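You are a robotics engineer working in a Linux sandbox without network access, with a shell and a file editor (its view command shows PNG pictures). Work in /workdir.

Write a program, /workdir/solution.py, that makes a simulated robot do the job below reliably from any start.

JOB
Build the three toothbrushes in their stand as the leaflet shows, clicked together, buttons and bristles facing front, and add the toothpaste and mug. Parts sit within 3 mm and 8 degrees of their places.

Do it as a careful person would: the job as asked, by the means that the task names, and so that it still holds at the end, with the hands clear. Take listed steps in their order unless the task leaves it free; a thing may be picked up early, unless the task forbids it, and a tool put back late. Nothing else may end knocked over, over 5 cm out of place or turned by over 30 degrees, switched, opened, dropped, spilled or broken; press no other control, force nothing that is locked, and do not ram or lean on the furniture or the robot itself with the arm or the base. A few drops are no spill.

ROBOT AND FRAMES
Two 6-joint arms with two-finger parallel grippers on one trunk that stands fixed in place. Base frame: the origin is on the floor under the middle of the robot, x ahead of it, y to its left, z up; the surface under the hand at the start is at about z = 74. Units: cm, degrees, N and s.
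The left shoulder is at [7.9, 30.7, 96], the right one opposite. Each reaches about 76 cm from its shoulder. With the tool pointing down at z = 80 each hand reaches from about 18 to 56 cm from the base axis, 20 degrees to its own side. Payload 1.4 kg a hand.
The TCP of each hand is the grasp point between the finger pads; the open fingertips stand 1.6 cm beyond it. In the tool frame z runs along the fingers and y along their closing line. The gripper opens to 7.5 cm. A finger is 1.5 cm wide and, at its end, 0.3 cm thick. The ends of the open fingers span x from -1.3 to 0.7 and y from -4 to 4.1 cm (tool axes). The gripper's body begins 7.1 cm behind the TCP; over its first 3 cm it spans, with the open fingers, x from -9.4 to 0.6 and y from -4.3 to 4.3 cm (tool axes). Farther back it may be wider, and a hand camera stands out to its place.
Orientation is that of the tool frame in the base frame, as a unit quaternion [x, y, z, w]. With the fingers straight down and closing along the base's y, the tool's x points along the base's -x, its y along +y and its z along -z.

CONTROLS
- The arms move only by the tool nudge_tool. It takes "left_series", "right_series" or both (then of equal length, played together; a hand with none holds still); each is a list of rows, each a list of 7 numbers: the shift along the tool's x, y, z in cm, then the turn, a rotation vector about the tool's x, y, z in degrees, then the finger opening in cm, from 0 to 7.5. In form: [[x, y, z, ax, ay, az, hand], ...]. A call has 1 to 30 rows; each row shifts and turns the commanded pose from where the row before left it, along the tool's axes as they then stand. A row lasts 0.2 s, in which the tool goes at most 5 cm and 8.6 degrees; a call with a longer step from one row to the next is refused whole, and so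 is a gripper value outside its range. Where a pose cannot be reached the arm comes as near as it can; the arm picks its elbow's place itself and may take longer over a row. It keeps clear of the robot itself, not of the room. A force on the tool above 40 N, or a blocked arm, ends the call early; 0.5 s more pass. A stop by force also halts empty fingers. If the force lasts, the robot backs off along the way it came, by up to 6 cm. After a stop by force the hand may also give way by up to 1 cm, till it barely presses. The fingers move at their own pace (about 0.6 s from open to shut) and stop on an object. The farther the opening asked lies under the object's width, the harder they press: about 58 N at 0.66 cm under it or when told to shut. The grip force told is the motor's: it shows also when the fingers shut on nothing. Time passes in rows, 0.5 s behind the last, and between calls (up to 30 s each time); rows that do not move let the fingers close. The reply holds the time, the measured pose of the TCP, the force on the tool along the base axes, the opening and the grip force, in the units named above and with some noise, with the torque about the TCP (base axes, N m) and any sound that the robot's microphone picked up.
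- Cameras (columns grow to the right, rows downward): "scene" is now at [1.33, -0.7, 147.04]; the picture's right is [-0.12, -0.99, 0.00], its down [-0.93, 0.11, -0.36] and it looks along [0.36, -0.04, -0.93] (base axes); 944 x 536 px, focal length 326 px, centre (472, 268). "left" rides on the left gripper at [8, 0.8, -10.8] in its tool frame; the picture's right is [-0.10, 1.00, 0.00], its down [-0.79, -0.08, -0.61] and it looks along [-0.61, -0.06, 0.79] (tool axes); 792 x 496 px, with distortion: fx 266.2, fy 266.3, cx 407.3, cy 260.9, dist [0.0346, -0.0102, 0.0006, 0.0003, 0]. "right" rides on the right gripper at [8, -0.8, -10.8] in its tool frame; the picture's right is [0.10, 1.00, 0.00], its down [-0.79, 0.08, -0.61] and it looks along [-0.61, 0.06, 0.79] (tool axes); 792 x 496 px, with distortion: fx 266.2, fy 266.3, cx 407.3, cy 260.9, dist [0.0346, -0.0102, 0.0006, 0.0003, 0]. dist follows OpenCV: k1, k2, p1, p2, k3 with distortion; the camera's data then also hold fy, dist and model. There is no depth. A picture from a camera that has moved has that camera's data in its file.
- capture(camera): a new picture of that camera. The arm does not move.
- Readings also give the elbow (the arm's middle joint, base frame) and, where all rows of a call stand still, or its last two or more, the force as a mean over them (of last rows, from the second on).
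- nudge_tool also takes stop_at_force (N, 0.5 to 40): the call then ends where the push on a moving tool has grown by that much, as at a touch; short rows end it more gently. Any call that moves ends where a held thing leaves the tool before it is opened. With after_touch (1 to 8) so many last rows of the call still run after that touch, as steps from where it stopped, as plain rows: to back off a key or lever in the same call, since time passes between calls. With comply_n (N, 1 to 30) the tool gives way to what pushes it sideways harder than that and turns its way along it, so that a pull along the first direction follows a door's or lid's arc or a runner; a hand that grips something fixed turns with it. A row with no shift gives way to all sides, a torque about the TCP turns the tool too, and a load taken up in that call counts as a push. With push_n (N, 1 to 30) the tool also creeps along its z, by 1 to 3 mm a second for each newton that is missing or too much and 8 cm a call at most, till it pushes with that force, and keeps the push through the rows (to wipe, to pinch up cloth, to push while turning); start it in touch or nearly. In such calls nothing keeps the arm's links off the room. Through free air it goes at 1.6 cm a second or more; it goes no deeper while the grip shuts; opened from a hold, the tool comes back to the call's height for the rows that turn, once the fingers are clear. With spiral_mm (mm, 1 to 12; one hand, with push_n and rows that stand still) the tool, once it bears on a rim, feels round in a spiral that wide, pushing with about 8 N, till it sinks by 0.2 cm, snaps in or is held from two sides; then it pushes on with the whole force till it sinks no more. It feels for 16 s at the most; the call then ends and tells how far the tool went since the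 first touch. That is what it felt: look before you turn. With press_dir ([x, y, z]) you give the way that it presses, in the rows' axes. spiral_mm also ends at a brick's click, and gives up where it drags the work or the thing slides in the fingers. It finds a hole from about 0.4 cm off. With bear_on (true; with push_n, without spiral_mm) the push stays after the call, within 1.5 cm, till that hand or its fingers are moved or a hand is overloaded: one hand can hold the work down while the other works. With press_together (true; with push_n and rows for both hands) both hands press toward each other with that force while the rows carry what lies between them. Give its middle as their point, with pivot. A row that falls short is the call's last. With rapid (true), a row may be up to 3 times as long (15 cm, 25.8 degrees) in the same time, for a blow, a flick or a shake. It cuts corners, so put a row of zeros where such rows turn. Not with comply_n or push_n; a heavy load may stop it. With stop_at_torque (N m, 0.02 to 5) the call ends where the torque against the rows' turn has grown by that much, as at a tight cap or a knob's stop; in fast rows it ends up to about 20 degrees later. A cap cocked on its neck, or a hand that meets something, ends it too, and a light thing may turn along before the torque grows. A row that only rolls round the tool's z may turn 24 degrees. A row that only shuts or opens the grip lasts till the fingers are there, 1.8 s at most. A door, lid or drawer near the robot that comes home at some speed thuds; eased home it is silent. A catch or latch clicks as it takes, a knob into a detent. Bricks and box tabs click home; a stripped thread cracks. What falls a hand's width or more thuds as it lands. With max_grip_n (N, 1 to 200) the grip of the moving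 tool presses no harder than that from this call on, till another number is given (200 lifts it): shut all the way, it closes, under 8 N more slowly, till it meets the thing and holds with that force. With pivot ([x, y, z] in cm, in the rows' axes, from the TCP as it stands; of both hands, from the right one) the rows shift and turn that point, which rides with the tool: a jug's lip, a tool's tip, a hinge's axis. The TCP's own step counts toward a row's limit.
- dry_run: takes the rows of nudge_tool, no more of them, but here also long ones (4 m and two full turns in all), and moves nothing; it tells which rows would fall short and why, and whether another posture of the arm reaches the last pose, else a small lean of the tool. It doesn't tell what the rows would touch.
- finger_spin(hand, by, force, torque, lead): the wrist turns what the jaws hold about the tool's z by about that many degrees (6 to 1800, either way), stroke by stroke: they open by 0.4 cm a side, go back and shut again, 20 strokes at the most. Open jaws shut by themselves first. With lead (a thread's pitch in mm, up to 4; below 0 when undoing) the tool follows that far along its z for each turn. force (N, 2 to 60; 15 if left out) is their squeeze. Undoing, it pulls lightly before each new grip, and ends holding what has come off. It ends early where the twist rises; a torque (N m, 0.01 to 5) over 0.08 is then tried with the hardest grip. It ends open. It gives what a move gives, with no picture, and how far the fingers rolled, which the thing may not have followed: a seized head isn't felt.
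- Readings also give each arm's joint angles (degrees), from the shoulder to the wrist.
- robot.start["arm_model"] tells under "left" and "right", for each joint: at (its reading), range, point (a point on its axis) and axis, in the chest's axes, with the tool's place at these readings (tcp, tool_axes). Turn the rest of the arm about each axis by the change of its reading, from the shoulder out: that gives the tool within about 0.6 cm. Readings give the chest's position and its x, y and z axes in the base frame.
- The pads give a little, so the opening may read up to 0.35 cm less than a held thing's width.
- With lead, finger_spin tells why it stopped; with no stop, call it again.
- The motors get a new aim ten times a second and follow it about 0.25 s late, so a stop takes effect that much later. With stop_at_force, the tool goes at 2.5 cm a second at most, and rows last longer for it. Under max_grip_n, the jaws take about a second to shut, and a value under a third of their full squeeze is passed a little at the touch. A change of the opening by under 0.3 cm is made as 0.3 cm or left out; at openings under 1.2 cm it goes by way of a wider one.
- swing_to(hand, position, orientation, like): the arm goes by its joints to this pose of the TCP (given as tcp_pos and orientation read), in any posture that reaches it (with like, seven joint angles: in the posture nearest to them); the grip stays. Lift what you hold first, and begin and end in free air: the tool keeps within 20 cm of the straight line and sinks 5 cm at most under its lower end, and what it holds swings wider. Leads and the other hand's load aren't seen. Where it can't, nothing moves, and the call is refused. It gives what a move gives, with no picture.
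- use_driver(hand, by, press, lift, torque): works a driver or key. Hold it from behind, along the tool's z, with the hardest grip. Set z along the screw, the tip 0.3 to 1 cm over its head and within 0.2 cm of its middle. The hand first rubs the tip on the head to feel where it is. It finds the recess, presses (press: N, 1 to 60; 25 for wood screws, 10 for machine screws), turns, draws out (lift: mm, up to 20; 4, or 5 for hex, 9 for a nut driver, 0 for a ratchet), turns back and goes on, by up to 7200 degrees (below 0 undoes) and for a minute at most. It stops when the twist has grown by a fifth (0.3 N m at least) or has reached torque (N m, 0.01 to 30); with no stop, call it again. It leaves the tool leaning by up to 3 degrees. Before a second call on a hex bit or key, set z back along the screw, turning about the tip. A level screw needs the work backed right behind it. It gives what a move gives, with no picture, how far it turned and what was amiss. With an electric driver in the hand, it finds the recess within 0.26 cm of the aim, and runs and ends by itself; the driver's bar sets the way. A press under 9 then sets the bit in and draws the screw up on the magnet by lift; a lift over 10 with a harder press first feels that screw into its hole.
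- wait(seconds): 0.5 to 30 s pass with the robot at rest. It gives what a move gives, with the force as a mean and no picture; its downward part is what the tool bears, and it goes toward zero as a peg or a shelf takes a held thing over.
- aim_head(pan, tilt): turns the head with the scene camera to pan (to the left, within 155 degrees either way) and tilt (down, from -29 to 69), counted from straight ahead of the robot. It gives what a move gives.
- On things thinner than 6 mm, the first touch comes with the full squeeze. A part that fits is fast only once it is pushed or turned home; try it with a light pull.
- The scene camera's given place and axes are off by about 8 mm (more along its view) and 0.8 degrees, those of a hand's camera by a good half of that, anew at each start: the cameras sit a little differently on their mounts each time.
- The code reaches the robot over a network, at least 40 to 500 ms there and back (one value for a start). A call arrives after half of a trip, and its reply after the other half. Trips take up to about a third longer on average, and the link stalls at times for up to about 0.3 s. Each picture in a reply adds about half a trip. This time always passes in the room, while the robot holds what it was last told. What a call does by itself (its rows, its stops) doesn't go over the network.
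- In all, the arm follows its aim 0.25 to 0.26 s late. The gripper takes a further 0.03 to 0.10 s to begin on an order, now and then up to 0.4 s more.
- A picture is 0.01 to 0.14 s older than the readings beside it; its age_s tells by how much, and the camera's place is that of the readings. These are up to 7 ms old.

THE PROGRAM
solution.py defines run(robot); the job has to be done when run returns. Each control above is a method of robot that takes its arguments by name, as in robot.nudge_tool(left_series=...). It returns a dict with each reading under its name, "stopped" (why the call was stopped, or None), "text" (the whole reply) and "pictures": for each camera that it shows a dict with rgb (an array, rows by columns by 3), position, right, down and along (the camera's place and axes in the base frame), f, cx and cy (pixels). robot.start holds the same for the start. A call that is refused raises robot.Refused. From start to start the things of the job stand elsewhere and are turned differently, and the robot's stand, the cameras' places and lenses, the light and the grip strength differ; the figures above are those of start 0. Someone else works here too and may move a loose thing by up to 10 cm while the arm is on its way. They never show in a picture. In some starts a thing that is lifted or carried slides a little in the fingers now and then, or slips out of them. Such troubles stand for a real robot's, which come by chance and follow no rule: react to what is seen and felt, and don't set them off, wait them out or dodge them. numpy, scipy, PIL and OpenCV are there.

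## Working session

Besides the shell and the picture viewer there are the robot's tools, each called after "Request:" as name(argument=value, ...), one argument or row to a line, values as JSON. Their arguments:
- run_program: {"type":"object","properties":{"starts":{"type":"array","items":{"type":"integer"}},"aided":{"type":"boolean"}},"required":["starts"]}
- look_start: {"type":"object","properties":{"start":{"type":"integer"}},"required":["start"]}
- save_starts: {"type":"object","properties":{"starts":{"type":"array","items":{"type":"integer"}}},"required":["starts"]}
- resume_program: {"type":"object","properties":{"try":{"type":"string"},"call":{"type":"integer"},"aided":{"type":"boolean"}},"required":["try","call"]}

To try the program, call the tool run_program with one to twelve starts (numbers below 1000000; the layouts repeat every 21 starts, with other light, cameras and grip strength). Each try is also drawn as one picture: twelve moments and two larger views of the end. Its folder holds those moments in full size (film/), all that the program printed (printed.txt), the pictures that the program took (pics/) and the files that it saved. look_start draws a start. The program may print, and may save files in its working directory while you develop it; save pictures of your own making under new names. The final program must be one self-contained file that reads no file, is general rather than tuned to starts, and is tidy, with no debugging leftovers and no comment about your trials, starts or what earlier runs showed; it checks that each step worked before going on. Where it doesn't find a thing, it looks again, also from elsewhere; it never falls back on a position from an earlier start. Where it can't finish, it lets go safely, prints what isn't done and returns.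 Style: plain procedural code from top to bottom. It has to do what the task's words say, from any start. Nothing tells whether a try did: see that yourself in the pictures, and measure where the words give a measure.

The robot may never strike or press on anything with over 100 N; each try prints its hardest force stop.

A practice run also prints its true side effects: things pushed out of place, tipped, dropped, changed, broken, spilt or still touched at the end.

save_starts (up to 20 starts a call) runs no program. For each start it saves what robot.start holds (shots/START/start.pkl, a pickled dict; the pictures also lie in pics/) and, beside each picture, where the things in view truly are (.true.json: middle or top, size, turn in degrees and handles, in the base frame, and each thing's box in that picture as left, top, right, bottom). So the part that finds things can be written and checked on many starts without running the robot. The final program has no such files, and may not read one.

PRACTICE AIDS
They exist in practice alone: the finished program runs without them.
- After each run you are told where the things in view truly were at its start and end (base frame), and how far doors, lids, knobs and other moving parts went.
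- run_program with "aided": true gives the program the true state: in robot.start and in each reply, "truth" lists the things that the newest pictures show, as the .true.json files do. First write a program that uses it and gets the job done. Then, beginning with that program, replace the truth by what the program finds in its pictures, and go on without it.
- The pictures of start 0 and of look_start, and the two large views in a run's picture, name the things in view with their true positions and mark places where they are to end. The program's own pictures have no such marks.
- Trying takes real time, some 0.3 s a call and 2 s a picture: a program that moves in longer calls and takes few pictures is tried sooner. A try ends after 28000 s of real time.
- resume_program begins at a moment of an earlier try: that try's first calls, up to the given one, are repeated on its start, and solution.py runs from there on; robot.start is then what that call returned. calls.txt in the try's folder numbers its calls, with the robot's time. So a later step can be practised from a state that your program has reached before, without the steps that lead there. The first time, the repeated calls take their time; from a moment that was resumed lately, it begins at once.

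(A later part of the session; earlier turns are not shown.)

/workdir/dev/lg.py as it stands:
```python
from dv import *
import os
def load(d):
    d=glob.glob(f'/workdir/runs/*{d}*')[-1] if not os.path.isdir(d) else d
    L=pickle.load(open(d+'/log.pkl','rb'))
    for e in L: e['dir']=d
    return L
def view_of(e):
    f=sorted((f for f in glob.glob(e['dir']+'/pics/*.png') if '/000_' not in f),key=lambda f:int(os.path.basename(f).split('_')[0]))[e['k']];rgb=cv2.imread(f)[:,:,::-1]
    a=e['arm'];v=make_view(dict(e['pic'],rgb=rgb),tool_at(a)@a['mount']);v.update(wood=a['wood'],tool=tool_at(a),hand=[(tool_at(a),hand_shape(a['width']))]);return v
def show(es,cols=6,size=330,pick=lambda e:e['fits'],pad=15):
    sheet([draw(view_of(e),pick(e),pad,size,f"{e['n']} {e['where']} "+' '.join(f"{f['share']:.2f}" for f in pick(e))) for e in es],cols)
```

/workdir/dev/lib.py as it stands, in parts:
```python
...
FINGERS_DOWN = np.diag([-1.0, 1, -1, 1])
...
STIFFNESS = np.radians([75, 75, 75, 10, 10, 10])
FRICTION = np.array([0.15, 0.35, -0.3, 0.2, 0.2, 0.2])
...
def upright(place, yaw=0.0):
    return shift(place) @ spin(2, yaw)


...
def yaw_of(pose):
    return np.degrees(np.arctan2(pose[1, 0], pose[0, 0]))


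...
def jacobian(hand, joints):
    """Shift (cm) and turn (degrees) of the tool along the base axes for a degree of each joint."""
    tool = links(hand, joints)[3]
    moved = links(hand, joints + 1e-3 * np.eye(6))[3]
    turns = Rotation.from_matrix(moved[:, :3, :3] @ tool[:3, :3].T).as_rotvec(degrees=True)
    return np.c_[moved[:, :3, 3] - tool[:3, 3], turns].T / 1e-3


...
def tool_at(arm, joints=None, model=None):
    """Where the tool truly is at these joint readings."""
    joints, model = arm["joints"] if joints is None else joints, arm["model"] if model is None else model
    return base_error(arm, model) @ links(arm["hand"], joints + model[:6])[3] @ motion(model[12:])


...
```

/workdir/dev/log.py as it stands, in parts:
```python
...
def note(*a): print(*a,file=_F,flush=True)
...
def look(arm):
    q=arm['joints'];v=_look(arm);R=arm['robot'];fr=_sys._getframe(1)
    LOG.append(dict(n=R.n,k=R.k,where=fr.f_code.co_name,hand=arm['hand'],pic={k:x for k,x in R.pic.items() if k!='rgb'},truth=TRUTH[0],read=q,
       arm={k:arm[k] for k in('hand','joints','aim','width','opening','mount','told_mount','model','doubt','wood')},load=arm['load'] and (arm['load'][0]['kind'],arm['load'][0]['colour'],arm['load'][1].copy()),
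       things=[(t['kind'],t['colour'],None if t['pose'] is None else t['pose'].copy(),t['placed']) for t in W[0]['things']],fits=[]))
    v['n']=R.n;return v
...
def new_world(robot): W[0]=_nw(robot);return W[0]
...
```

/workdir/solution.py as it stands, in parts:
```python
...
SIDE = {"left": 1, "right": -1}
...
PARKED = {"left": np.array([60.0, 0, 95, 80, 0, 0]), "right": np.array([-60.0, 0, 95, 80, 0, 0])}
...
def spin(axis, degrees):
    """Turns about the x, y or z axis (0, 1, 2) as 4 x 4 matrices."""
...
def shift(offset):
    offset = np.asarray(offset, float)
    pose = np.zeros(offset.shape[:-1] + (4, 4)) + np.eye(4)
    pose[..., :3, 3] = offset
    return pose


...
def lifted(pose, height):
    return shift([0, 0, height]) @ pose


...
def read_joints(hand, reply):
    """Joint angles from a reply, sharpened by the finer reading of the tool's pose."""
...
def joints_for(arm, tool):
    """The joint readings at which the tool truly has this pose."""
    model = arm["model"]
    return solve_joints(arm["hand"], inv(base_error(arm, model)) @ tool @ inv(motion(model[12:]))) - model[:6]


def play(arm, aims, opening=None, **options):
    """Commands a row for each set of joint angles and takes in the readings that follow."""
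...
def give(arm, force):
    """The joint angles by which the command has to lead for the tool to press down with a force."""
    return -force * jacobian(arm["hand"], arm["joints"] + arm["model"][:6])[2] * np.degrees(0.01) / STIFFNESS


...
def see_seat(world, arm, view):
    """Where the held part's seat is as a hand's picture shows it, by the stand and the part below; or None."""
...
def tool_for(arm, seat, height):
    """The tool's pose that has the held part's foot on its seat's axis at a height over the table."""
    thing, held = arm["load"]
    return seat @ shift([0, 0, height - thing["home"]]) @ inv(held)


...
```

```bash
cd /workdir/runs; d=$(ls -d 014_start46*); cat $d/notes.txt | awk '/== motor.o/{p=1} /== motor.t/{p=0} p' | cut -c1-135 | head -60; grep TEXT $d/notes.txt | cut -c1-250; echo;  grep TEXT 014_start44/notes.txt | cut -c1-250
```

```text
== motor.o right turn 15 pitch 30 cost 1.4  call 209
  board 0.96 [-0.12  0.18  0.14]
  see 212 True 0.88 [-0.19 -0.    0.04 -0.42] |true [ 0.29  0.01 -0.01] z74.8 t0 y0
  see 214 True 0.88 [ 0.12 -0.04  0.04  0.49] |true [ 0.31  0.12 -0.05] z74.8 t0 y-0
  see 216 True 0.90 [ 0.01  0.01 -0.03 -0.03] |true [ 0.29  0.12 -0.01] z74.8 t0 y-0
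  load 219 w 2.34 0.99 1.00 foot [-0.06  0.    0.04] rot [0.01 0.3  0.57] |true [ 0.27  0.13 -0.1 ] z76.4 t1 y0
  load 223 w 2.32 0.93 0.91 foot [-0.03  0.04  0.01] rot [ 0.49  0.14 -0.84] |true [ 0.27  0.09 -0.02] z82.7 t0 y1
  seat 1.00 0.89 stand [-0.24 -0.01  0.  ] base [0.05 0.06] foot [-0.16 -0.44  2.66]
  load 225 w 2.32 0.95 0.95 foot [-0.01  0.01  0.  ] rot [ 0.11  0.14 -0.45] |true [ 0.04 -0.04 -0.06] z80.2 t0 y1
  seat 1.00 0.92 stand [-0.03  0.07 -0.01] base [0.04 0.05] foot [-0.27  0.17  0.21]
  load 227 w 2.32 0.97 0.95 foot [-0.    0.01  0.  ] rot [ 0.1   0.09 -0.54] |true [-0.02  0.11 -0.04] z80.8 t0 y1
  seat 1.00 0.81 stand [ 0.02 -0.07  0.03] base [0.05 0.06] foot [ 0.33 -0.08  0.76]
  load 229 w 2.32 0.94 0.91 foot [ 0.    0.02 -0.  ] rot [ 0.2   0.07 -0.69] |true [ 0.03 -0.   -0.07] z80.3 t0 y2
  seat 1.00 0.90 stand [-0.01  0.02 -0.04] base [0.05 0.04] foot [-0.16  0.1   0.32]
  SINK 230 0 short [0.17 0.08 0.8 ]
  load 232 w 2.32 0.99 0.90 foot [-0.    0.02  0.01] rot [ 0.31  0.03 -0.48] |true [ 0.02  0.02 -0.09] z80.9 t1 y1
  seat 1.00 0.77 stand [-0.01  0.02  0.  ] base [0.06 0.06] foot [-0.11  0.24  0.94]
  load 234 w 2.32 0.96 0.96 foot [-0.02 -0.    0.  ] rot [-0.05  0.22 -0.11] |true [ 0.02  0.11 -0.07] z80.4 t0 y2
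  seat 0.99 0.77 stand [ 0.06 -0.04  0.06] base [0.06 0.06] foot [ 0.1  -0.05  0.45]
  SINK 236 0.2 short [0.12 0.15 0.78]
  load 238 w 2.32 0.97 0.96 foot [-0.02  0.01  0.02] rot [ 0.06  0.24 -0.16] |true [ 0.11  0.01 -0.04] z81.6 t0 y2
  seat 1.00 0.81 stand [-0.07  0.04 -0.05] base [0.06 0.06] foot [-0.04 -0.08  1.68]
  load 240 w 2.32 0.95 0.91 foot [-0.01  0.    0.  ] rot [ 0.03  0.19 -0.18] |true [ 0.02  0.15 -0.13] z80.1 t1 y2
  seat 1.00 0.91 stand [ 0.04 -0.06  0.02] base [0.05 0.07] foot [-0.04  0.04  0.15]
  SINK 242 0.3 short [-0.07  0.04  0.16]
   # 245 TEXT ['heard: snap'] None
  PRESS True calls 4 foot [-0.08 -0.    4.95]
  END placed True
   # 245 TEXT ['heard: snap'] None
   # 284 TEXT ['heard: snap'] None
   # 311 TEXT ['heard: snap'] None
   # 349 TEXT ['heard: snap'] None
   # 395 TEXT ['heard: snap'] None
   # 458 TEXT ['stopped in row 13 (left hand): the arm was blocked; the commanded pose is now the measured one'] stopped in row 13 (left hand): the arm was blocked; the commanded pose is now the measured one
   # 477 TEXT ['stopped in row 14 (left hand): the arm was blocked; the commanded pose is now the measured one'] stopped in row 14 (left hand): the arm was blocked; the commanded pose is now the measured one
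   # 517 TEXT ['stopped in row 13 (left hand): the arm was blocked; the commanded pose is now the measured one'] stopped in row 13 (left hand): the arm was blocked; the commanded pose is now the measured one
   # 529 TEXT ['stopped in row 14 (left hand): the arm was blocked; the commanded pose is now the measured one'] stopped in row 14 (left hand): the arm was blocked; the commanded pose is now the measured one
   # 541 TEXT ['stopped in row 14 (left hand): the arm was blocked; the commanded pose is now the measured one'] stopped in row 14 (left hand): the arm was blocked; the commanded pose is now the measured one
   # 543 TEXT ['stopped in row 24 (left hand): the held thing left the tool; the commanded pose is now the measured one'] stopped in row 24 (left hand): the held thing left the tool; the commanded pose is now the measured one

   # 376 TEXT ['heard: snap'] None
   # 398 TEXT ['heard: snap'] None
   # 420 TEXT ['heard: snap', 'stopped in row 11 (right hand): the arm was blocked; the commanded pose is now the measured one'] stopped in row 11 (right hand): the arm was blocked; the commanded pose is now the measured one
   # 501 TEXT ['stopped in row 11 (left hand): the arm was blocked; the commanded pose is now the measured one'] stopped in row 11 (left hand): the arm was blocked; the commanded pose is now the measured one
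```

```bash
cd /workdir/dev; cat dv.py; cat > t30.py <<'E'
from lg import *
L=load('014_start44')
es=[e for e in L if e['n'] in (428,430,432,491,497,604,606,678,681)]
ims=[cv2.resize(view_of(e)['rgb'].astype(np.uint8)[:,:,::-1],(528,331)) for e in es]
for e,im in zip(es,ims): cv2.putText(im,f"{e['n']} {e['where']}",(5,20),0,0.6,(0,0,255),2)
cv2.imwrite('a.png',np.vstack([np.hstack(ims[i:i+3]) for i in (0,3,6)]))
E
python3 t30.py
```

```text
import pickle,glob,json,sys,time
from lib import *
np.set_printoptions(precision=2,suppress=True,linewidth=220)
def draw(view,results,pad=20,size=330,tag=''):
    px=np.concatenate([r['line']['pixels'] for r in results if 'line' in r]) if any('line' in r for r in results) else np.array([[300,200],[500,300]])
    c=(px.min(0)+px.max(0))/2;half=(px.max(0)-px.min(0)).max()/2+pad;k=size/2/half
    g=(np.stack(np.meshgrid(np.arange(size),np.arange(size)),-1)-size/2)/k+c
    im=np.ascontiguousarray(cv2.remap(view['rgb'],g.astype(np.float32),None,cv2.INTER_CUBIC).clip(0,255).astype(np.uint8)[:,:,::-1])
    for r in results:
        if 'line' not in r: continue
        for u,f in zip(r['line']['pixels'],r['found']): cv2.circle(im,tuple((((u-c)*k+size/2)*16).astype(int)),12,(0,255,0) if f else (0,0,255),-1,cv2.LINE_AA,4)
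    cv2.putText(im,tag,(3,13),0,.45,(255,255,0),1);return im
def sheet(ims,cols=6,name='a.png'):
    ims=list(ims)
    while len(ims)%cols: ims.append(np.zeros_like(ims[0]))
    cv2.imwrite('/workdir/dev/'+name,np.vstack([np.hstack(ims[i:i+cols]) for i in range(0,len(ims),cols)]))
KIND={'battery sleeve':'sleeve','toothbrush battery':'battery','motor unit':'motor','brush head':'head','toothpaste tube':'tube','tooth mug':'mug','peg board':'board','cell block':'block','toothbrush stand':'stand'}
def tpose(t): return upright([*t['centre'][:2],t['foot_top_z'][0]],t['yaw'])
```

View /workdir/dev/a.png

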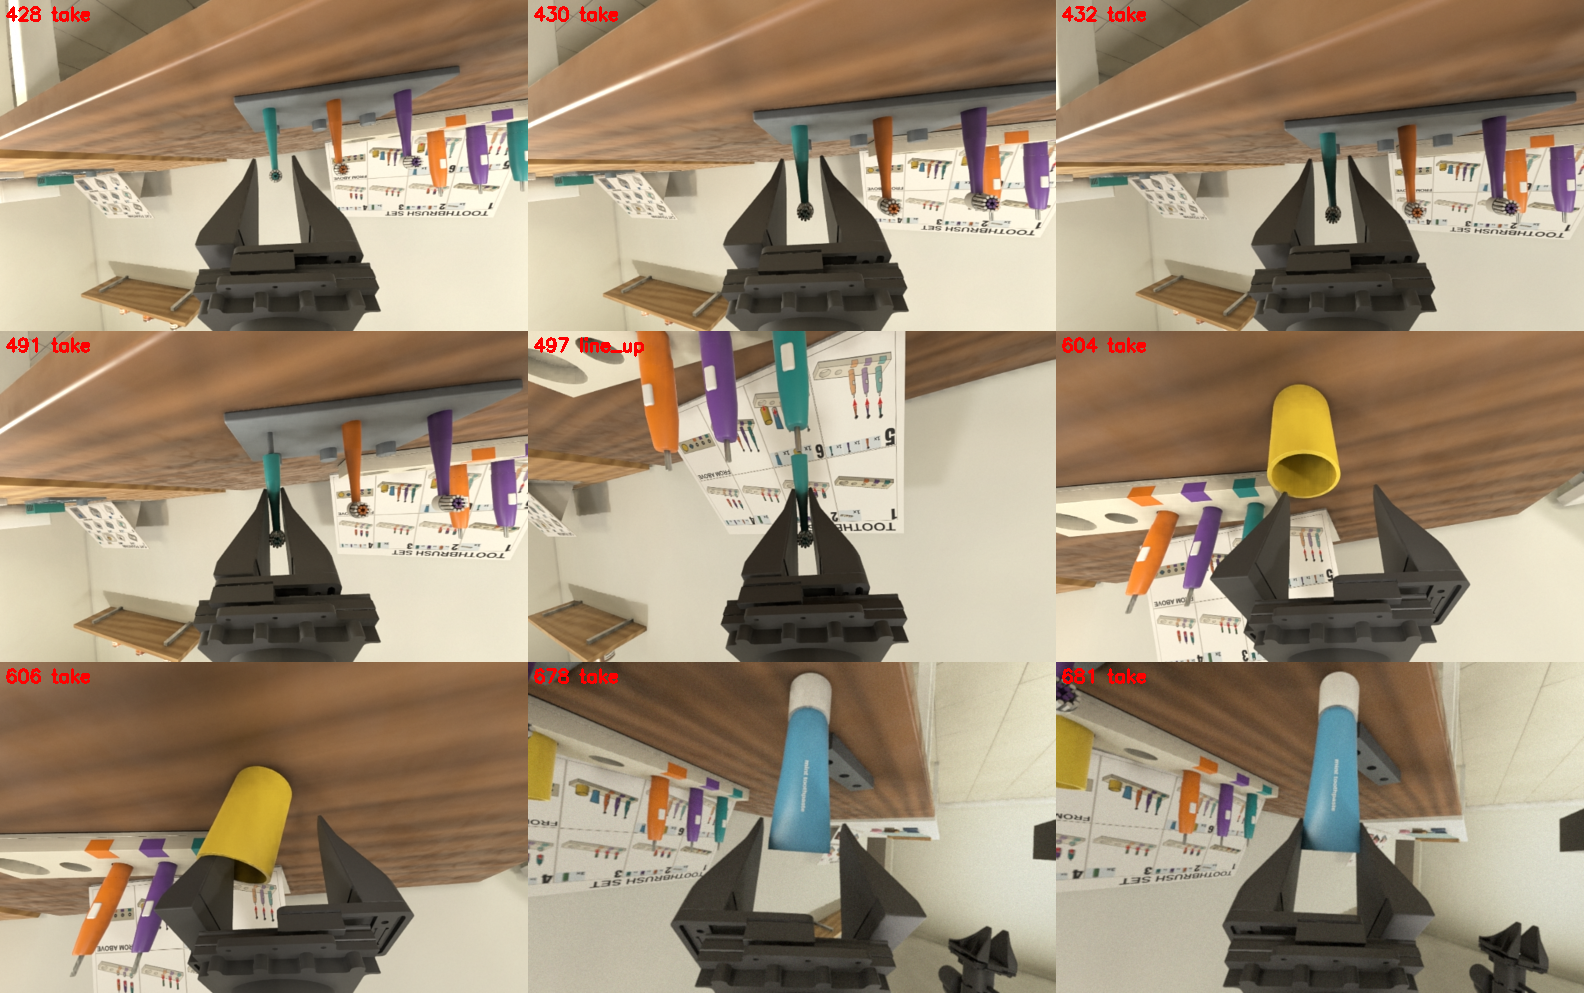

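```bash
cd /workdir/dev; cat build.py; cat > t31.py <<'E'
from lg import *
for d,ns in (('014_start46',(227,347,435,565)),('014_start44',(49,497))):
    L=load(d)
    for e in L:
        if e['n'] in ns:
            a=e['arm'];J=jacobian(a['hand'],a['joints']+a['model'][:6]);T=tool_at(a);foot=(T@e['load'][2])[:3,3]-T[:3,3]
            Jf=J[:3]+np.cross(np.radians(J[3:]).T,foot).T
            F=upright([0,0,0],yaw_of(T@FINGERS_DOWN))[:3,:3].T;Jf=F@Jf
            C=Jf@np.diag(np.degrees(0.01)/STIFFNESS)@Jf.T
            print(d,e['n'],e['load'][:2],a['joints'],'lag',a['aim']-a['joints'],'\nC cm/N',C.ravel(),'czz|wall',1/np.linalg.inv(C)[2,2],'fric cm',abs(Jf)@abs(FRICTION))
E
python3 t31.py; head -5 /workdir/runs/014_start46/calls.txt | cut -c1-200; sed -n '225,229p' /workdir/runs/014_start46/calls.txt | cut -c1-160
```

```text
import glob,sys,os
os.chdir('/workdir/dev')
parts=[open(f).read().strip('\n') for f in sorted(glob.glob('src/*.py'))]
text='\n\n\n'.join(parts)+'\n'
open('lib.py','w').write(text)
if len(sys.argv)>1:
    if sys.argv[1]=='final': open('../solution.py','w').write(text)
    else: open('../solution.py','w').write(text+'\n\n'+'\n\n'.join(open(f).read() for f in sys.argv[1:]))
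014_start46 227 ('motor', 'orange') [29.16 48.21 62.44 60.79 29.22 78.57] lag [-0.16 -0.57  0.71 -0.32  0.2   0.04] 
C cm/N [ 0.8  -0.01  0.16 -0.01  1.1  -0.24  0.16 -0.24  0.42] czz|wall 0.33342052583531084 fric cm [0.28 0.44 0.45]
014_start46 347 ('head', 'teal') [ 20.05  27.64  81.75  50.25  -7.34 -17.37] lag [-0.1  -0.08 -0.27  0.53 -0.12 -0.25] 
C cm/N [0.83 0.08 0.24 0.08 0.7  0.1  0.24 0.1  0.36] czz|wall 0.28065589783818595 fric cm [0.34 0.3  0.42]
014_start46 435 ('head', 'orange') [-41.99  45.31  53.44  56.82  18.52  40.73] lag [-0.46  0.13 -0.47  0.26  0.44  0.36] 
C cm/N [ 0.73 -0.03  0.27 -0.03  0.85 -0.17  0.27 -0.17  0.51] czz|wall 0.38935867343840846 fric cm [0.33 0.36 0.5 ]
014_start46 565 ('mug', 'yellow') [-25.54  36.08  88.51  34.17  -2.7   -1.39] lag [ 0.11 -0.14 -0.46  0.13 -0.02 -0.15] 
C cm/N [1.22 0.03 0.38 0.03 0.85 0.02 0.38 0.02 0.36] czz|wall 0.24605722868896657 fric cm [0.45 0.25 0.42]
014_start44 49 ('sleeve', 'teal') [-19.98  66.16  49.88  11.93   6.89   3.36] lag [ 0.04 -0.27  0.66 -0.99 -0.37 -0.03] 
C cm/N [ 0.71 -0.01  0.68 -0.01  1.03 -0.06  0.68 -0.06  1.01] czz|wall 0.35082290526854065 fric cm [0.37 0.31 0.66]
014_start44 497 ('head', 'teal') [-18.23  57.76  42.54  22.95  -1.53  -3.48] lag [ 0.28  0.46 -0.52  0.05 -0.94  0.28] 
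C cm/N [ 0.53 -0.02  0.54 -0.02  1.01  0.04  0.54  0.04  1.08] czz|wall 0.5254732733173183 fric cm [0.24 0.28 0.68]
1 4.2 s nudge_tool
2 7.3 s nudge_tool
3 8.7 s aim_head
4 9.0 s capture
5 16.8 s nudge_tool
225 537.4 s capture
226 541.1 s nudge_tool
227 541.3 s capture
228 545.0 s nudge_tool
229 545.2 s capture
```

```bash
cd /workdir/dev; cat > restore.py <<'E'
# ---- development: restore the state of an earlier try
def restore(robot,d,n):
    L=_pk.load(open(f'/workdir/runs/{d}/log.pkl','rb'));e=[x for x in L if x['n']==n][0]
    world=new_world(robot);world['arms']={}
    for hand in SIDE:
        x=[x for x in L if x['hand']==hand and x['n']<=n][-1]
        arm=dict(x['arm'],robot=robot,sights=[],load=None,lag=np.zeros(6))
        if hand!=e['hand']: arm.update(joints=read_joints(hand,robot.start),aim=PARKED[hand])
        world['arms'][hand]=arm
    for t,(k,c,p,placed) in zip(world['things'],e['things']): t.update(pose=p,placed=placed,pegged=t['pegged'] and not placed)
    world['table']=np.array([[20,-65],[90,65.]])
    arm=world['arms'][e['hand']];arm['lag']=arm['aim']-arm['joints']
    if e['load']:
        t=[t for t in world['parts'] if (t['kind'],t['colour'])==e['load'][:2] and not t['placed']][0];t['pegged']=False
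        arm['load']=(t,e['load'][2])
    robot.n=n
    return world,arm
E
cat > x1.py <<'E'
CASE=('014_start46',227)
def peck(arm,tool,force,lag):
    q0=joints_for(arm,lifted(tool,0.5))+lag;q1=joints_for(arm,tool)+lag
    aims=np.r_[np.linspace(q0,q1,5),q1+np.array([0.3,0.6,1,1,1,1,1])[:,None]*give(arm,force)]
    trem=1.5*np.minimum(np.arange(len(aims))[::-1]/3,1)*(-1)**np.arange(len(aims))
    return play(arm,aims+trem[:,None]*FRICTION)
def hover(arm,tool,lag):
    q=joints_for(arm,tool)+lag;up=joints_for(arm,shift([0,0,tool[2,3]-tool_at(arm)[2,3]])@tool_at(arm))+lag
    here=arm['joints']+lag
    aims=np.r_[np.linspace(arm['aim'],here,4)[1:],np.linspace(here,up,4)[1:],q+(np.linspace(3,0,9)*(-1)**np.arange(9))[:,None]*FRICTION]
    play(arm,aims);return arm['aim']-arm['joints']
def _run(robot):
    world,arm=restore(robot,*CASE);thing=arm['load'][0]
    v=look(arm);seat=see_seat(world,arm,v)
    cur=tool_at(arm)@arm['load'][1];seat=seat@spin(2,15*round((yaw_of(cur)-yaw_of(seat))/15))
    F=upright([0,0,0],yaw_of(tool_at(arm)@FINGERS_DOWN))[:3,:3]
    rel=lambda:F.T@((tool_at(arm)@arm['load'][1])[:3,3]-seat[:3,3])+[0,0,thing['home']-thing['rim']]
    lags=[arm['lag']]
    for i in range(3): lags.append(hover(arm,tool_for(arm,seat,thing['rim']+0.6),np.mean(lags,0)));note('hover',rel())
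    rng=np.random.default_rng(1)
    for i in range(28):
        off=np.r_[rng.normal(0,0.13,2),0] if i else np.zeros(3)
        S=shift(F@off)@seat;force=(2,4)[i%2]
        lags.append(hover(arm,tool_for(arm,S,thing['rim']+0.6),np.mean(lags,0)));h=rel()
        peck(arm,tool_for(arm,S,thing['rim']+0.1),force,np.mean(lags,0));p=rel()
        extra=''
        if thing['kind']=='head' or i<6:
            v=look(arm);T=TRUTH[0]
            extra=[(t['name'][:5],t['centre'],t['foot_top_z'][0],t['tilt'],t['yaw']) for t in T if t['name'] in ('motor unit','brush head') and norm(np.array(t['centre'][:2])-seat[:2,3])<2.5]
        note('PECK',i,force,'off',off[:2],'hover',h,'end',p,'IN' if p[2]<-0.3 else '',extra)
E
python3 build.py log.py hooks.py restore.py x1.py; python3 -c "
import ast;ast.parse(open('/workdir/solution.py').read())"
```

```text
(no output)
```

Request:
resume_program(
  try="014_start46",
  call=227,
  aided=true,
)

```text
start 46: the program ran to its end; ended at 751 s after 67 calls; force stops 0; side effects: tooth orange motor is still touched; picture: runs/015_start46/film.png
truly, at the start (base frame, cm): toothbrush stand middle [47.1, -2.4, 75.4], turned 90.0 degrees; battery sleeve middle [24.1, 2.5, 76.4], turned 127.0 degrees; toothbrush battery middle [49.6, 46.2, 76.5], turned 149.0 degrees; battery sleeve middle [55.0, -1.4, 76.4], turned -4.0 degrees; toothbrush battery middle [32.1, -17.0, 76.5], turned 63.0 degrees; battery sleeve middle [30.9, 26.3, 76.4], turned -86.0 degrees; toothbrush battery middle [37.2, 10.9, 76.5], turned 168.0 degrees; toothpaste tube middle [55.9, 33.8, 80.3], turned 47.0 degrees; tooth mug middle [49.6, 22.4, 78.2], turned 54.0 degrees; motor unit middle [55.9, -33.2, 80.0], turned -87.0 degrees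; brush head middle [49.1, -40.1, 78.5], turned -87.0 degrees; motor unit middle [56.3, -39.7, 80.0], turned -87.0 degrees; brush head middle [48.3, -27.1, 78.5], turned -87.0 degrees; motor unit middle [55.5, -26.7, 80.0], turned -87.0 degrees; brush head middle [48.7, -33.6, 78.5], turned -87.0 degrees; cell block middle [31.0, 12.0, 74.9], turned -90.0 degrees
truly, at the end (base frame, cm): toothbrush stand middle [47.1, -2.4, 75.4], turned 90.0 degrees; battery sleeve middle [46.7, -15.9, 77.2], turned 75.0 degrees; toothbrush battery middle [46.8, -3.3, 77.7], turned 83.0 degrees; battery sleeve middle [46.9, -9.6, 77.2], turned -14.0 degrees; toothbrush battery middle [46.7, -15.9, 77.7], turned 53.0 degrees; battery sleeve middle [46.7, -3.3, 77.2], turned -120.0 degrees; toothbrush battery middle [46.9, -9.6, 77.7], turned 148.0 degrees; toothpaste tube middle [55.9, 33.8, 80.3], turned 47.0 degrees; tooth mug middle [49.6, 22.4, 78.2], turned 54.0 degrees; motor unit middle [55.9, -33.2, 80.0], turned -86.0 degrees; brush head middle [49.1, -40.1, 78.5], turned -86.0 degrees; motor unit middle [56.3, -39.7, 80.0], turned -86.0 degrees; brush head middle [48.3, -27.1, 78.5], turned -86.0 degrees; motor unit middle [46.9, -3.3, 84.2], turned 93.0 degrees; brush head middle [48.7, -33.6, 78.5], turned -86.0 degrees; leaflet middle [68.8, 5.2, 87.3], turned -90.0 degrees
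```

```bash
cd /workdir/runs; cut -c1-220 015_start46/notes.txt
```

```text
  seat 1.00 0.83 stand [ 0.03 -0.09  0.02] base [0.05 0.06] foot [ 0.33 -0.08  0.76]
hover [-0.04  0.15  0.64]
hover [-0.09  0.09  0.33]
hover [-0.04 -0.07  0.92]
PECK 0 2 off [0. 0.] hover [-0.12  0.04  0.46] end [-0.2   0.23 -0.38] IN [('motor', [46.7, -3.4, 84.8], 79.6, 1, 91.0)]
PECK 1 4 off [0.04 0.11] hover [0.01 0.2  0.37] end [-0.14  0.29 -0.45] IN [('motor', [46.6, -3.3, 84.8], 79.6, 1, 91.0)]
PECK 2 2 off [ 0.04 -0.17] hover [-0.04 -0.1   0.63] end [-0.26  0.24 -0.69] IN [('motor', [46.7, -3.4, 84.5], 79.3, 1, 91.0)]
PECK 3 4 off [0.12 0.06] hover [0.11 0.02 0.79] end [-0.03  0.29 -0.44] IN [('motor', [46.6, -3.2, 84.8], 79.6, 1, 92.0)]
PECK 4 2 off [-0.07  0.08] hover [-0.04  0.03  0.5 ] end [-0.28  0.24 -0.41] IN [('motor', [46.7, -3.5, 84.8], 79.6, 1, 92.0)]
PECK 5 4 off [0.05 0.04] hover [-0.    0.1   0.28] end [-0.14  0.16 -0.46] IN [('motor', [46.8, -3.4, 84.8], 79.6, 1, 92.0)]
PECK 6 2 off [0.   0.07] hover [0.   0.24 0.26] end [-0.23  0.39 -0.37] IN 
PECK 7 4 off [-0.1  -0.02] hover [-0.08 -0.02  0.61] end [-0.3   0.37 -0.44] IN 
PECK 8 2 off [-0.06  0.08] hover [-0.05  0.11  0.44] end [-0.25  0.27 -0.42] IN 
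PECK 9 4 off [ 0.01 -0.04] hover [-0.09  0.03  0.38] end [-0.24  0.22 -1.04] IN 
PECK 10 2 off [-0.1  -0.03] hover [-0.11  0.03  0.64] end [-0.35  0.19 -0.43] IN 
PECK 11 4 off [ 0.   -0.04] hover [0.06 0.08 0.44] end [-0.18  0.2  -1.03] IN 
PECK 12 2 off [0.17 0.13] hover [0.16 0.24 0.58] end [-0.07  0.24 -0.33] IN 
PECK 13 4 off [-0.35 -0.25] hover [-0.41 -0.31  0.58] end [-0.48 -0.17 -0.06]  
PECK 14 2 off [-0.02 -0.05] hover [ 0.03 -0.16  0.81] end [-0.27  0.27 -0.39] IN 
PECK 15 4 off [0.03 0.03] hover [ 0.15 -0.12  0.87] end [-0.17  0.36 -0.43] IN 
PECK 16 2 off [ 0.28 -0.14] hover [ 0.27 -0.11  0.48] end [ 0.04  0.17 -0.6 ] IN 
PECK 17 4 off [-0.05  0.27] hover [ 0.   -0.07  0.91] end [-0.22  0.4  -0.46] IN 
PECK 18 2 off [0.08 0.09] hover [-0.1  -0.23  0.67] end [-0.1   0.23 -0.34] IN 
PECK 19 4 off [-0.07 -0.21] hover [ 0.05 -0.27  0.71] end [-0.28 -0.05 -0.43] IN 
PECK 20 2 off [0.02 0.01] hover [ 0.14 -0.12  0.78] end [-0.22  0.29 -0.78] IN 
PECK 21 4 off [-0.16 -0.09] hover [-0.17 -0.13  0.4 ] end [-0.41  0.07 -0.46] IN 
PECK 22 2 off [-0.01 -0.12] hover [ 0.07 -0.28  0.63] end [-0.37  0.06 -0.34] IN 
PECK 23 4 off [-0.01  0.01] hover [ 0.04 -0.16  0.56] end [-0.27  0.24 -0.45] IN 
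PECK 24 2 off [ 0.   -0.07] hover [-0.02 -0.09  0.52] end [-0.21  0.14 -0.41] IN 
PECK 25 4 off [0.08 0.12] hover [0.02 0.2  0.62] end [-0.18  0.17 -0.39] IN 
PECK 26 2 off [ 0.04 -0.11] hover [ 0.07 -0.29  0.78] end [-0.28  0.1  -0.52] IN 
PECK 27 4 off [ 0.1  -0.07] hover [ 0.06 -0.29  0.62] end [-0.25  0.12 -1.02] IN 
real 773 cpu 2
FINAL sleeve.t True |true [0.01 0.01 0.01] z74.8 t0
FINAL sleeve.p True |true [0.21 0.01 0.  ] z74.8 t0
FINAL sleeve.o True |true [ 0.01  0.01 -0.01] z74.8 t1
FINAL battery.t True |true [0.01 0.01 0.06] z75.2 t0
FINAL battery.p True |true [0.21 0.01 0.05] z75.2 t0
FINAL battery.o True |true [0.11 0.01 0.04] z75.2 t1
FINAL motor.t False |true [ 0.22 12.62  0.21] z78.9 t1 y3
FINAL motor.p False |true [0.22 6.32 0.2 ] z78.9 t1 y3
FINAL motor.o False |true [0.22 0.02 0.19] z78.9 t1 y3
FINAL head.t False |true [  1.63 -11.17 -12.49] z74.8 t0 y-176
FINAL head.p False |true [  1.63 -17.47 -12.5 ] z74.8 t0 y-176
FINAL head.o False |true [  1.63 -23.77 -12.51] z74.8 t0 y-176
FINAL mug.y False |true [ 2.51 12.31 -0.88] z74.0 t0
FINAL tube.b False |true [ 9.21 30.81 -0.82] z74.0 t0 y-43
```

```bash
cd /workdir/dev; cat > x2.py <<'E'
CASE=('014_start46',227);RIM=5.56
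def peck(arm,tool,force,lag,radius,n=18,step=1.05,trem=1.5):
    q0=joints_for(arm,lifted(tool,0.6))+lag;q1=joints_for(arm,lifted(tool,-0.25))+lag
    a=np.arange(n)*step;r=radius*np.interp(np.arange(n),[0,0.6*n,n-3],[0,1,0])
    circle=joints_for(arm,shift(np.c_[r*np.cos(a),r*np.sin(a),np.full(n,-0.25)])@tool)+lag
    aims=np.r_[np.linspace(q0,q1,6),circle+np.minimum((np.arange(n)+1)/2,1)[:,None]*give(arm,force)]
    t=trem*np.minimum(np.arange(len(aims))[::-1]/3,1)*(-1)**np.arange(len(aims))
    return play(arm,aims+t[:,None]*FRICTION)
def hover(arm,tool,lag):
    q=joints_for(arm,tool)+lag;up=joints_for(arm,shift([0,0,tool[2,3]-tool_at(arm)[2,3]])@tool_at(arm))+lag
    here=arm['joints']+lag
    aims=np.r_[np.linspace(arm['aim'],here,3)[1:],np.linspace(here,up,3)[1:],[q],q+(np.linspace(3,0,9)*(-1)**np.arange(9))[:,None]*FRICTION]
    play(arm,aims);return arm['aim']-arm['joints']
def _run(robot):
    world,arm=restore(robot,*CASE);thing=arm['load'][0];thing['rim']=RIM or thing['rim']
    v=look(arm);seat=see_seat(world,arm,v)
    cur=tool_at(arm)@arm['load'][1];seat=seat@spin(2,15*round((yaw_of(cur)-yaw_of(seat))/15))
    F=upright([0,0,0],yaw_of(tool_at(arm)@FINGERS_DOWN))[:3,:3]
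    rel=lambda:F.T@((tool_at(arm)@arm['load'][1])[:3,3]-seat[:3,3])+[0,0,thing['home']-thing['rim']]
    lags=[arm['lag']]
    for i in range(3): lags.append(hover(arm,tool_for(arm,seat,thing['rim']+1.0),np.mean(lags,0)));note('hover',rel())
    for name,force,radius,n,trem in (('still',1.5,0,6,1.5),('shake',1.5,0,10,4),('r.5',0.7,0.5,22,1.5),('r.9',0.7,0.9,22,1.5),('r.9f',1.5,0.9,22,1.5)):
      for off in ([0,0,0],[.15,0,0],[-.15,0,0],[0,.15,0],[0,-.15,0],[.3,0,0],[-.3,0,0],[0,.3,0],[0,-.3,0]):
        S=shift(F@off)@seat
        lags.append(hover(arm,tool_for(arm,S,thing['rim']+0.8),np.mean(lags,0)));h=rel()
        peck(arm,tool_for(arm,S,thing['rim']),force,np.mean(lags,0),radius,n,1.05,trem);p=rel()
        note('PECK',name,'off',off[:2],'hover',h,'end',p,'IN' if p[2]<-0.25 else '')
E
python3 build.py log.py hooks.py restore.py x2.py
```

```text
(no output)
```

Request:
resume_program(
  try="014_start46",
  call=227,
)

```text
start 46: the program ran to its end; ended at 951 s after 94 calls; force stops 0; side effects: tooth orange motor is still touched; picture: runs/016_start46/film.png
truly, at the start (base frame, cm): toothbrush stand middle [47.1, -2.4, 75.4], turned 90.0 degrees; battery sleeve middle [24.1, 2.5, 76.4], turned 127.0 degrees; toothbrush battery middle [49.6, 46.2, 76.5], turned 149.0 degrees; battery sleeve middle [55.0, -1.4, 76.4], turned -4.0 degrees; toothbrush battery middle [32.1, -17.0, 76.5], turned 63.0 degrees; battery sleeve middle [30.9, 26.3, 76.4], turned -86.0 degrees; toothbrush battery middle [37.2, 10.9, 76.5], turned 168.0 degrees; toothpaste tube middle [55.9, 33.8, 80.3], turned 47.0 degrees; tooth mug middle [49.6, 22.4, 78.2], turned 54.0 degrees; motor unit middle [55.9, -33.2, 80.0], turned -87.0 degrees;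 brush head middle [49.1, -40.1, 78.5], turned -87.0 degrees; motor unit middle [56.3, -39.7, 80.0], turned -87.0 degrees; brush head middle [48.3, -27.1, 78.5], turned -87.0 degrees; motor unit middle [55.5, -26.7, 80.0], turned -87.0 degrees; brush head middle [48.7, -33.6, 78.5], turned -87.0 degrees; cell block middle [31.0, 12.0, 74.9], turned -90.0 degrees
truly, at the end (base frame, cm): toothbrush stand middle [47.1, -2.4, 75.4], turned 90.0 degrees; battery sleeve middle [46.8, -15.9, 77.2], turned 75.0 degrees; toothbrush battery middle [46.7, -3.4, 77.7], turned 73.0 degrees; battery sleeve middle [46.9, -9.6, 77.2], turned -14.0 degrees; toothbrush battery middle [46.7, -15.9, 77.7], turned 53.0 degrees; battery sleeve middle [46.7, -3.4, 77.2], turned -135.0 degrees; toothbrush battery middle [46.9, -9.6, 77.7], turned 148.0 degrees; toothpaste tube middle [55.9, 33.8, 80.3], turned 47.0 degrees; tooth mug middle [49.6, 22.4, 78.2], turned 54.0 degrees; brush head middle [48.3, -27.1, 78.5], turned -86.0 degrees; motor unit middle [47.5, -2.5, 85.4], turned 93.0 degrees; leaflet middle [68.8, 5.2, 87.3], turned -90.0 degrees; cell block middle [31.0, 12.0, 74.9], turned -90.0 degrees; peg board middle [52.4, -33.4, 75.3], turned -86.0 degrees
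```

```bash
cd /workdir/runs; cut -c1-220 016_start46/notes.txt
```

```text
  seat 1.00 0.83 stand [ 0.05 -0.08 -0.  ] base [0.05 0.06] foot [ 0.33 -0.08  1.26]
hover [-0.15  0.09  1.13]
hover [-0.    0.07  1.02]
hover [0.02 0.09 0.92]
PECK still off [0, 0] hover [-0.08  0.14  0.49] end [ 0.01 -0.13  0.1 ] 
PECK still off [0.15, 0] hover [0.14 0.1  0.66] end [ 0.27 -0.09  0.04] 
PECK still off [-0.15, 0] hover [-0.1  -0.08  0.89] end [-0.12 -0.17  0.06] 
PECK still off [0, 0.15] hover [0.2  0.22 0.49] end [-0.05  0.12 -0.55] IN
PECK still off [0, -0.15] hover [ 0.01 -0.19  0.82] end [-0.09 -0.23  0.04] 
PECK still off [0.3, 0] hover [0.3  0.03 0.56] end [ 0.32 -0.1   0.08] 
PECK still off [-0.3, 0] hover [-0.16  0.04  0.65] end [-0.27  0.14 -0.48] IN
PECK still off [0, 0.3] hover [0.06 0.24 0.96] end [-0.12  0.41 -0.44] IN
PECK still off [0, -0.3] hover [ 0.07 -0.22  0.55] end [-0.01 -0.26  0.08] 
PECK shake off [0, 0] hover [ 0.06 -0.05  0.79] end [-0.04  0.13 -0.51] IN
PECK shake off [0.15, 0] hover [0.33 0.03 1.05] end [ 0.19 -0.03  0.04] 
PECK shake off [-0.15, 0] hover [-0.06  0.15  0.68] end [-0.09  0.22 -0.45] IN
PECK shake off [0, 0.15] hover [0.12 0.13 0.96] end [-0.15  0.22 -0.53] IN
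PECK shake off [0, -0.15] hover [ 0.11 -0.31  0.9 ] end [ 0.11 -0.2   0.06] 
PECK shake off [0.3, 0] hover [ 0.5  -0.03  0.88] end [ 0.3   0.19 -0.37] IN
PECK shake off [-0.3, 0] hover [-0.2  -0.04  0.88] end [-0.2   0.01 -0.4 ] IN
PECK shake off [0, 0.3] hover [0.07 0.16 0.93] end [-0.17  0.38 -0.39] IN
PECK shake off [0, -0.3] hover [ 0.13 -0.47  0.99] end [ 0.11 -0.59  0.52] 
PECK r.5 off [0, 0] hover [-0.04 -0.16  0.58] end [ 0.    0.22 -0.46] IN
PECK r.5 off [0.15, 0] hover [ 0.34 -0.1   1.03] end [ 0.33 -0.04  0.05] 
PECK r.5 off [-0.15, 0] hover [ 0.07 -0.03  0.92] end [-0.13  0.03 -0.3 ] IN
PECK r.5 off [0, 0.15] hover [0.15 0.11 0.74] end [ 0.04  0.18 -0.41] IN
PECK r.5 off [0, -0.15] hover [ 0.15 -0.18  0.71] end [ 0.14 -0.07 -0.43] IN
PECK r.5 off [0.3, 0] hover [ 0.51 -0.08  1.17] end [ 0.56 -0.14  0.46] 
PECK r.5 off [-0.3, 0] hover [-0.05  0.07  0.73] end [-0.21 -0.07 -0.  ] 
PECK r.5 off [0, 0.3] hover [0.15 0.32 0.88] end [ 0.2   0.18 -0.51] IN
PECK r.5 off [0, -0.3] hover [ 0.13 -0.52  0.99] end [ 0.18 -0.48  0.49] 
PECK r.9 off [0, 0] hover [ 0.21 -0.27  1.27] end [ 0.1   0.13 -0.5 ] IN
PECK r.9 off [0.15, 0] hover [ 0.4  -0.02  0.6 ] end [ 0.49 -0.48  0.51] 
PECK r.9 off [-0.15, 0] hover [ 0.09 -0.23  0.93] end [ 0.04  0.1  -0.43] IN
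PECK r.9 off [0, 0.15] hover [0.21 0.19 0.88] end [ 0.18  0.2  -0.55] IN
PECK r.9 off [0, -0.15] hover [ 0.38 -0.24  0.91] end [ 0.46 -0.56  0.5 ] 
PECK r.9 off [0.3, 0] hover [ 0.61 -0.09  0.76] end [ 0.68 -0.44  0.52] 
PECK r.9 off [-0.3, 0] hover [-0.07 -0.11  1.  ] end [-0.12  0.03 -0.44] IN
PECK r.9 off [0, 0.3] hover [0.2  0.13 0.92] end [ 0.12  0.16 -0.4 ] IN
PECK r.9 off [0, -0.3] hover [ 0.21 -0.37  0.71] end [ 0.39 -0.63  0.53] 
PECK r.9f off [0, 0] hover [ 0.27 -0.11  0.84] end [ 0.38 -0.15  0.47] 
PECK r.9f off [0.15, 0] hover [ 0.54 -0.07  0.66] end [ 0.52 -0.13  0.45] 
PECK r.9f off [-0.15, 0] hover [ 0.19 -0.25  0.8 ] end [ 0.09  0.08 -0.5 ] IN
PECK r.9f off [0, 0.15] hover [ 0.41 -0.06  0.91] end [ 0.48 -0.07  0.48] 
PECK r.9f off [0, -0.15] hover [ 0.44 -0.44  0.92] end [ 0.59 -0.52  0.49] 
PECK r.9f off [0.3, 0] hover [ 0.52 -0.12  0.69] end [ 0.86 -0.31  0.47] 
PECK r.9f off [-0.3, 0] hover [-0.01 -0.25  1.06] end [ 0.    0.09 -0.49] IN
PECK r.9f off [0, 0.3] hover [0.27 0.27 0.78] end [ 0.21  0.26 -0.53] IN
PECK r.9f off [0, -0.3] hover [ 0.5  -0.59  1.18] end [ 0.67 -0.93  0.66] 
real 385 cpu 1
```

```bash
cd /workdir/dev; cat > t32.py <<'E'
from lg import *
L=load('014_start44');M=load('014_start46')
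es=[e for e in L if e['n'] in (428,430,486,488,491,497,681,684)]+[e for e in M if e['n'] in (420,422,429,435,322,325,578,581,585,587)]
def pick(e):
    f=[f for f in e['fits'] if f['by'] in('see_part','<genexpr>','see_load')]
    return [max(f,key=lambda f:f['share'])]
show(es,6,300,pick,25)
E
python3 t32.py
```

```text
(no output)
```

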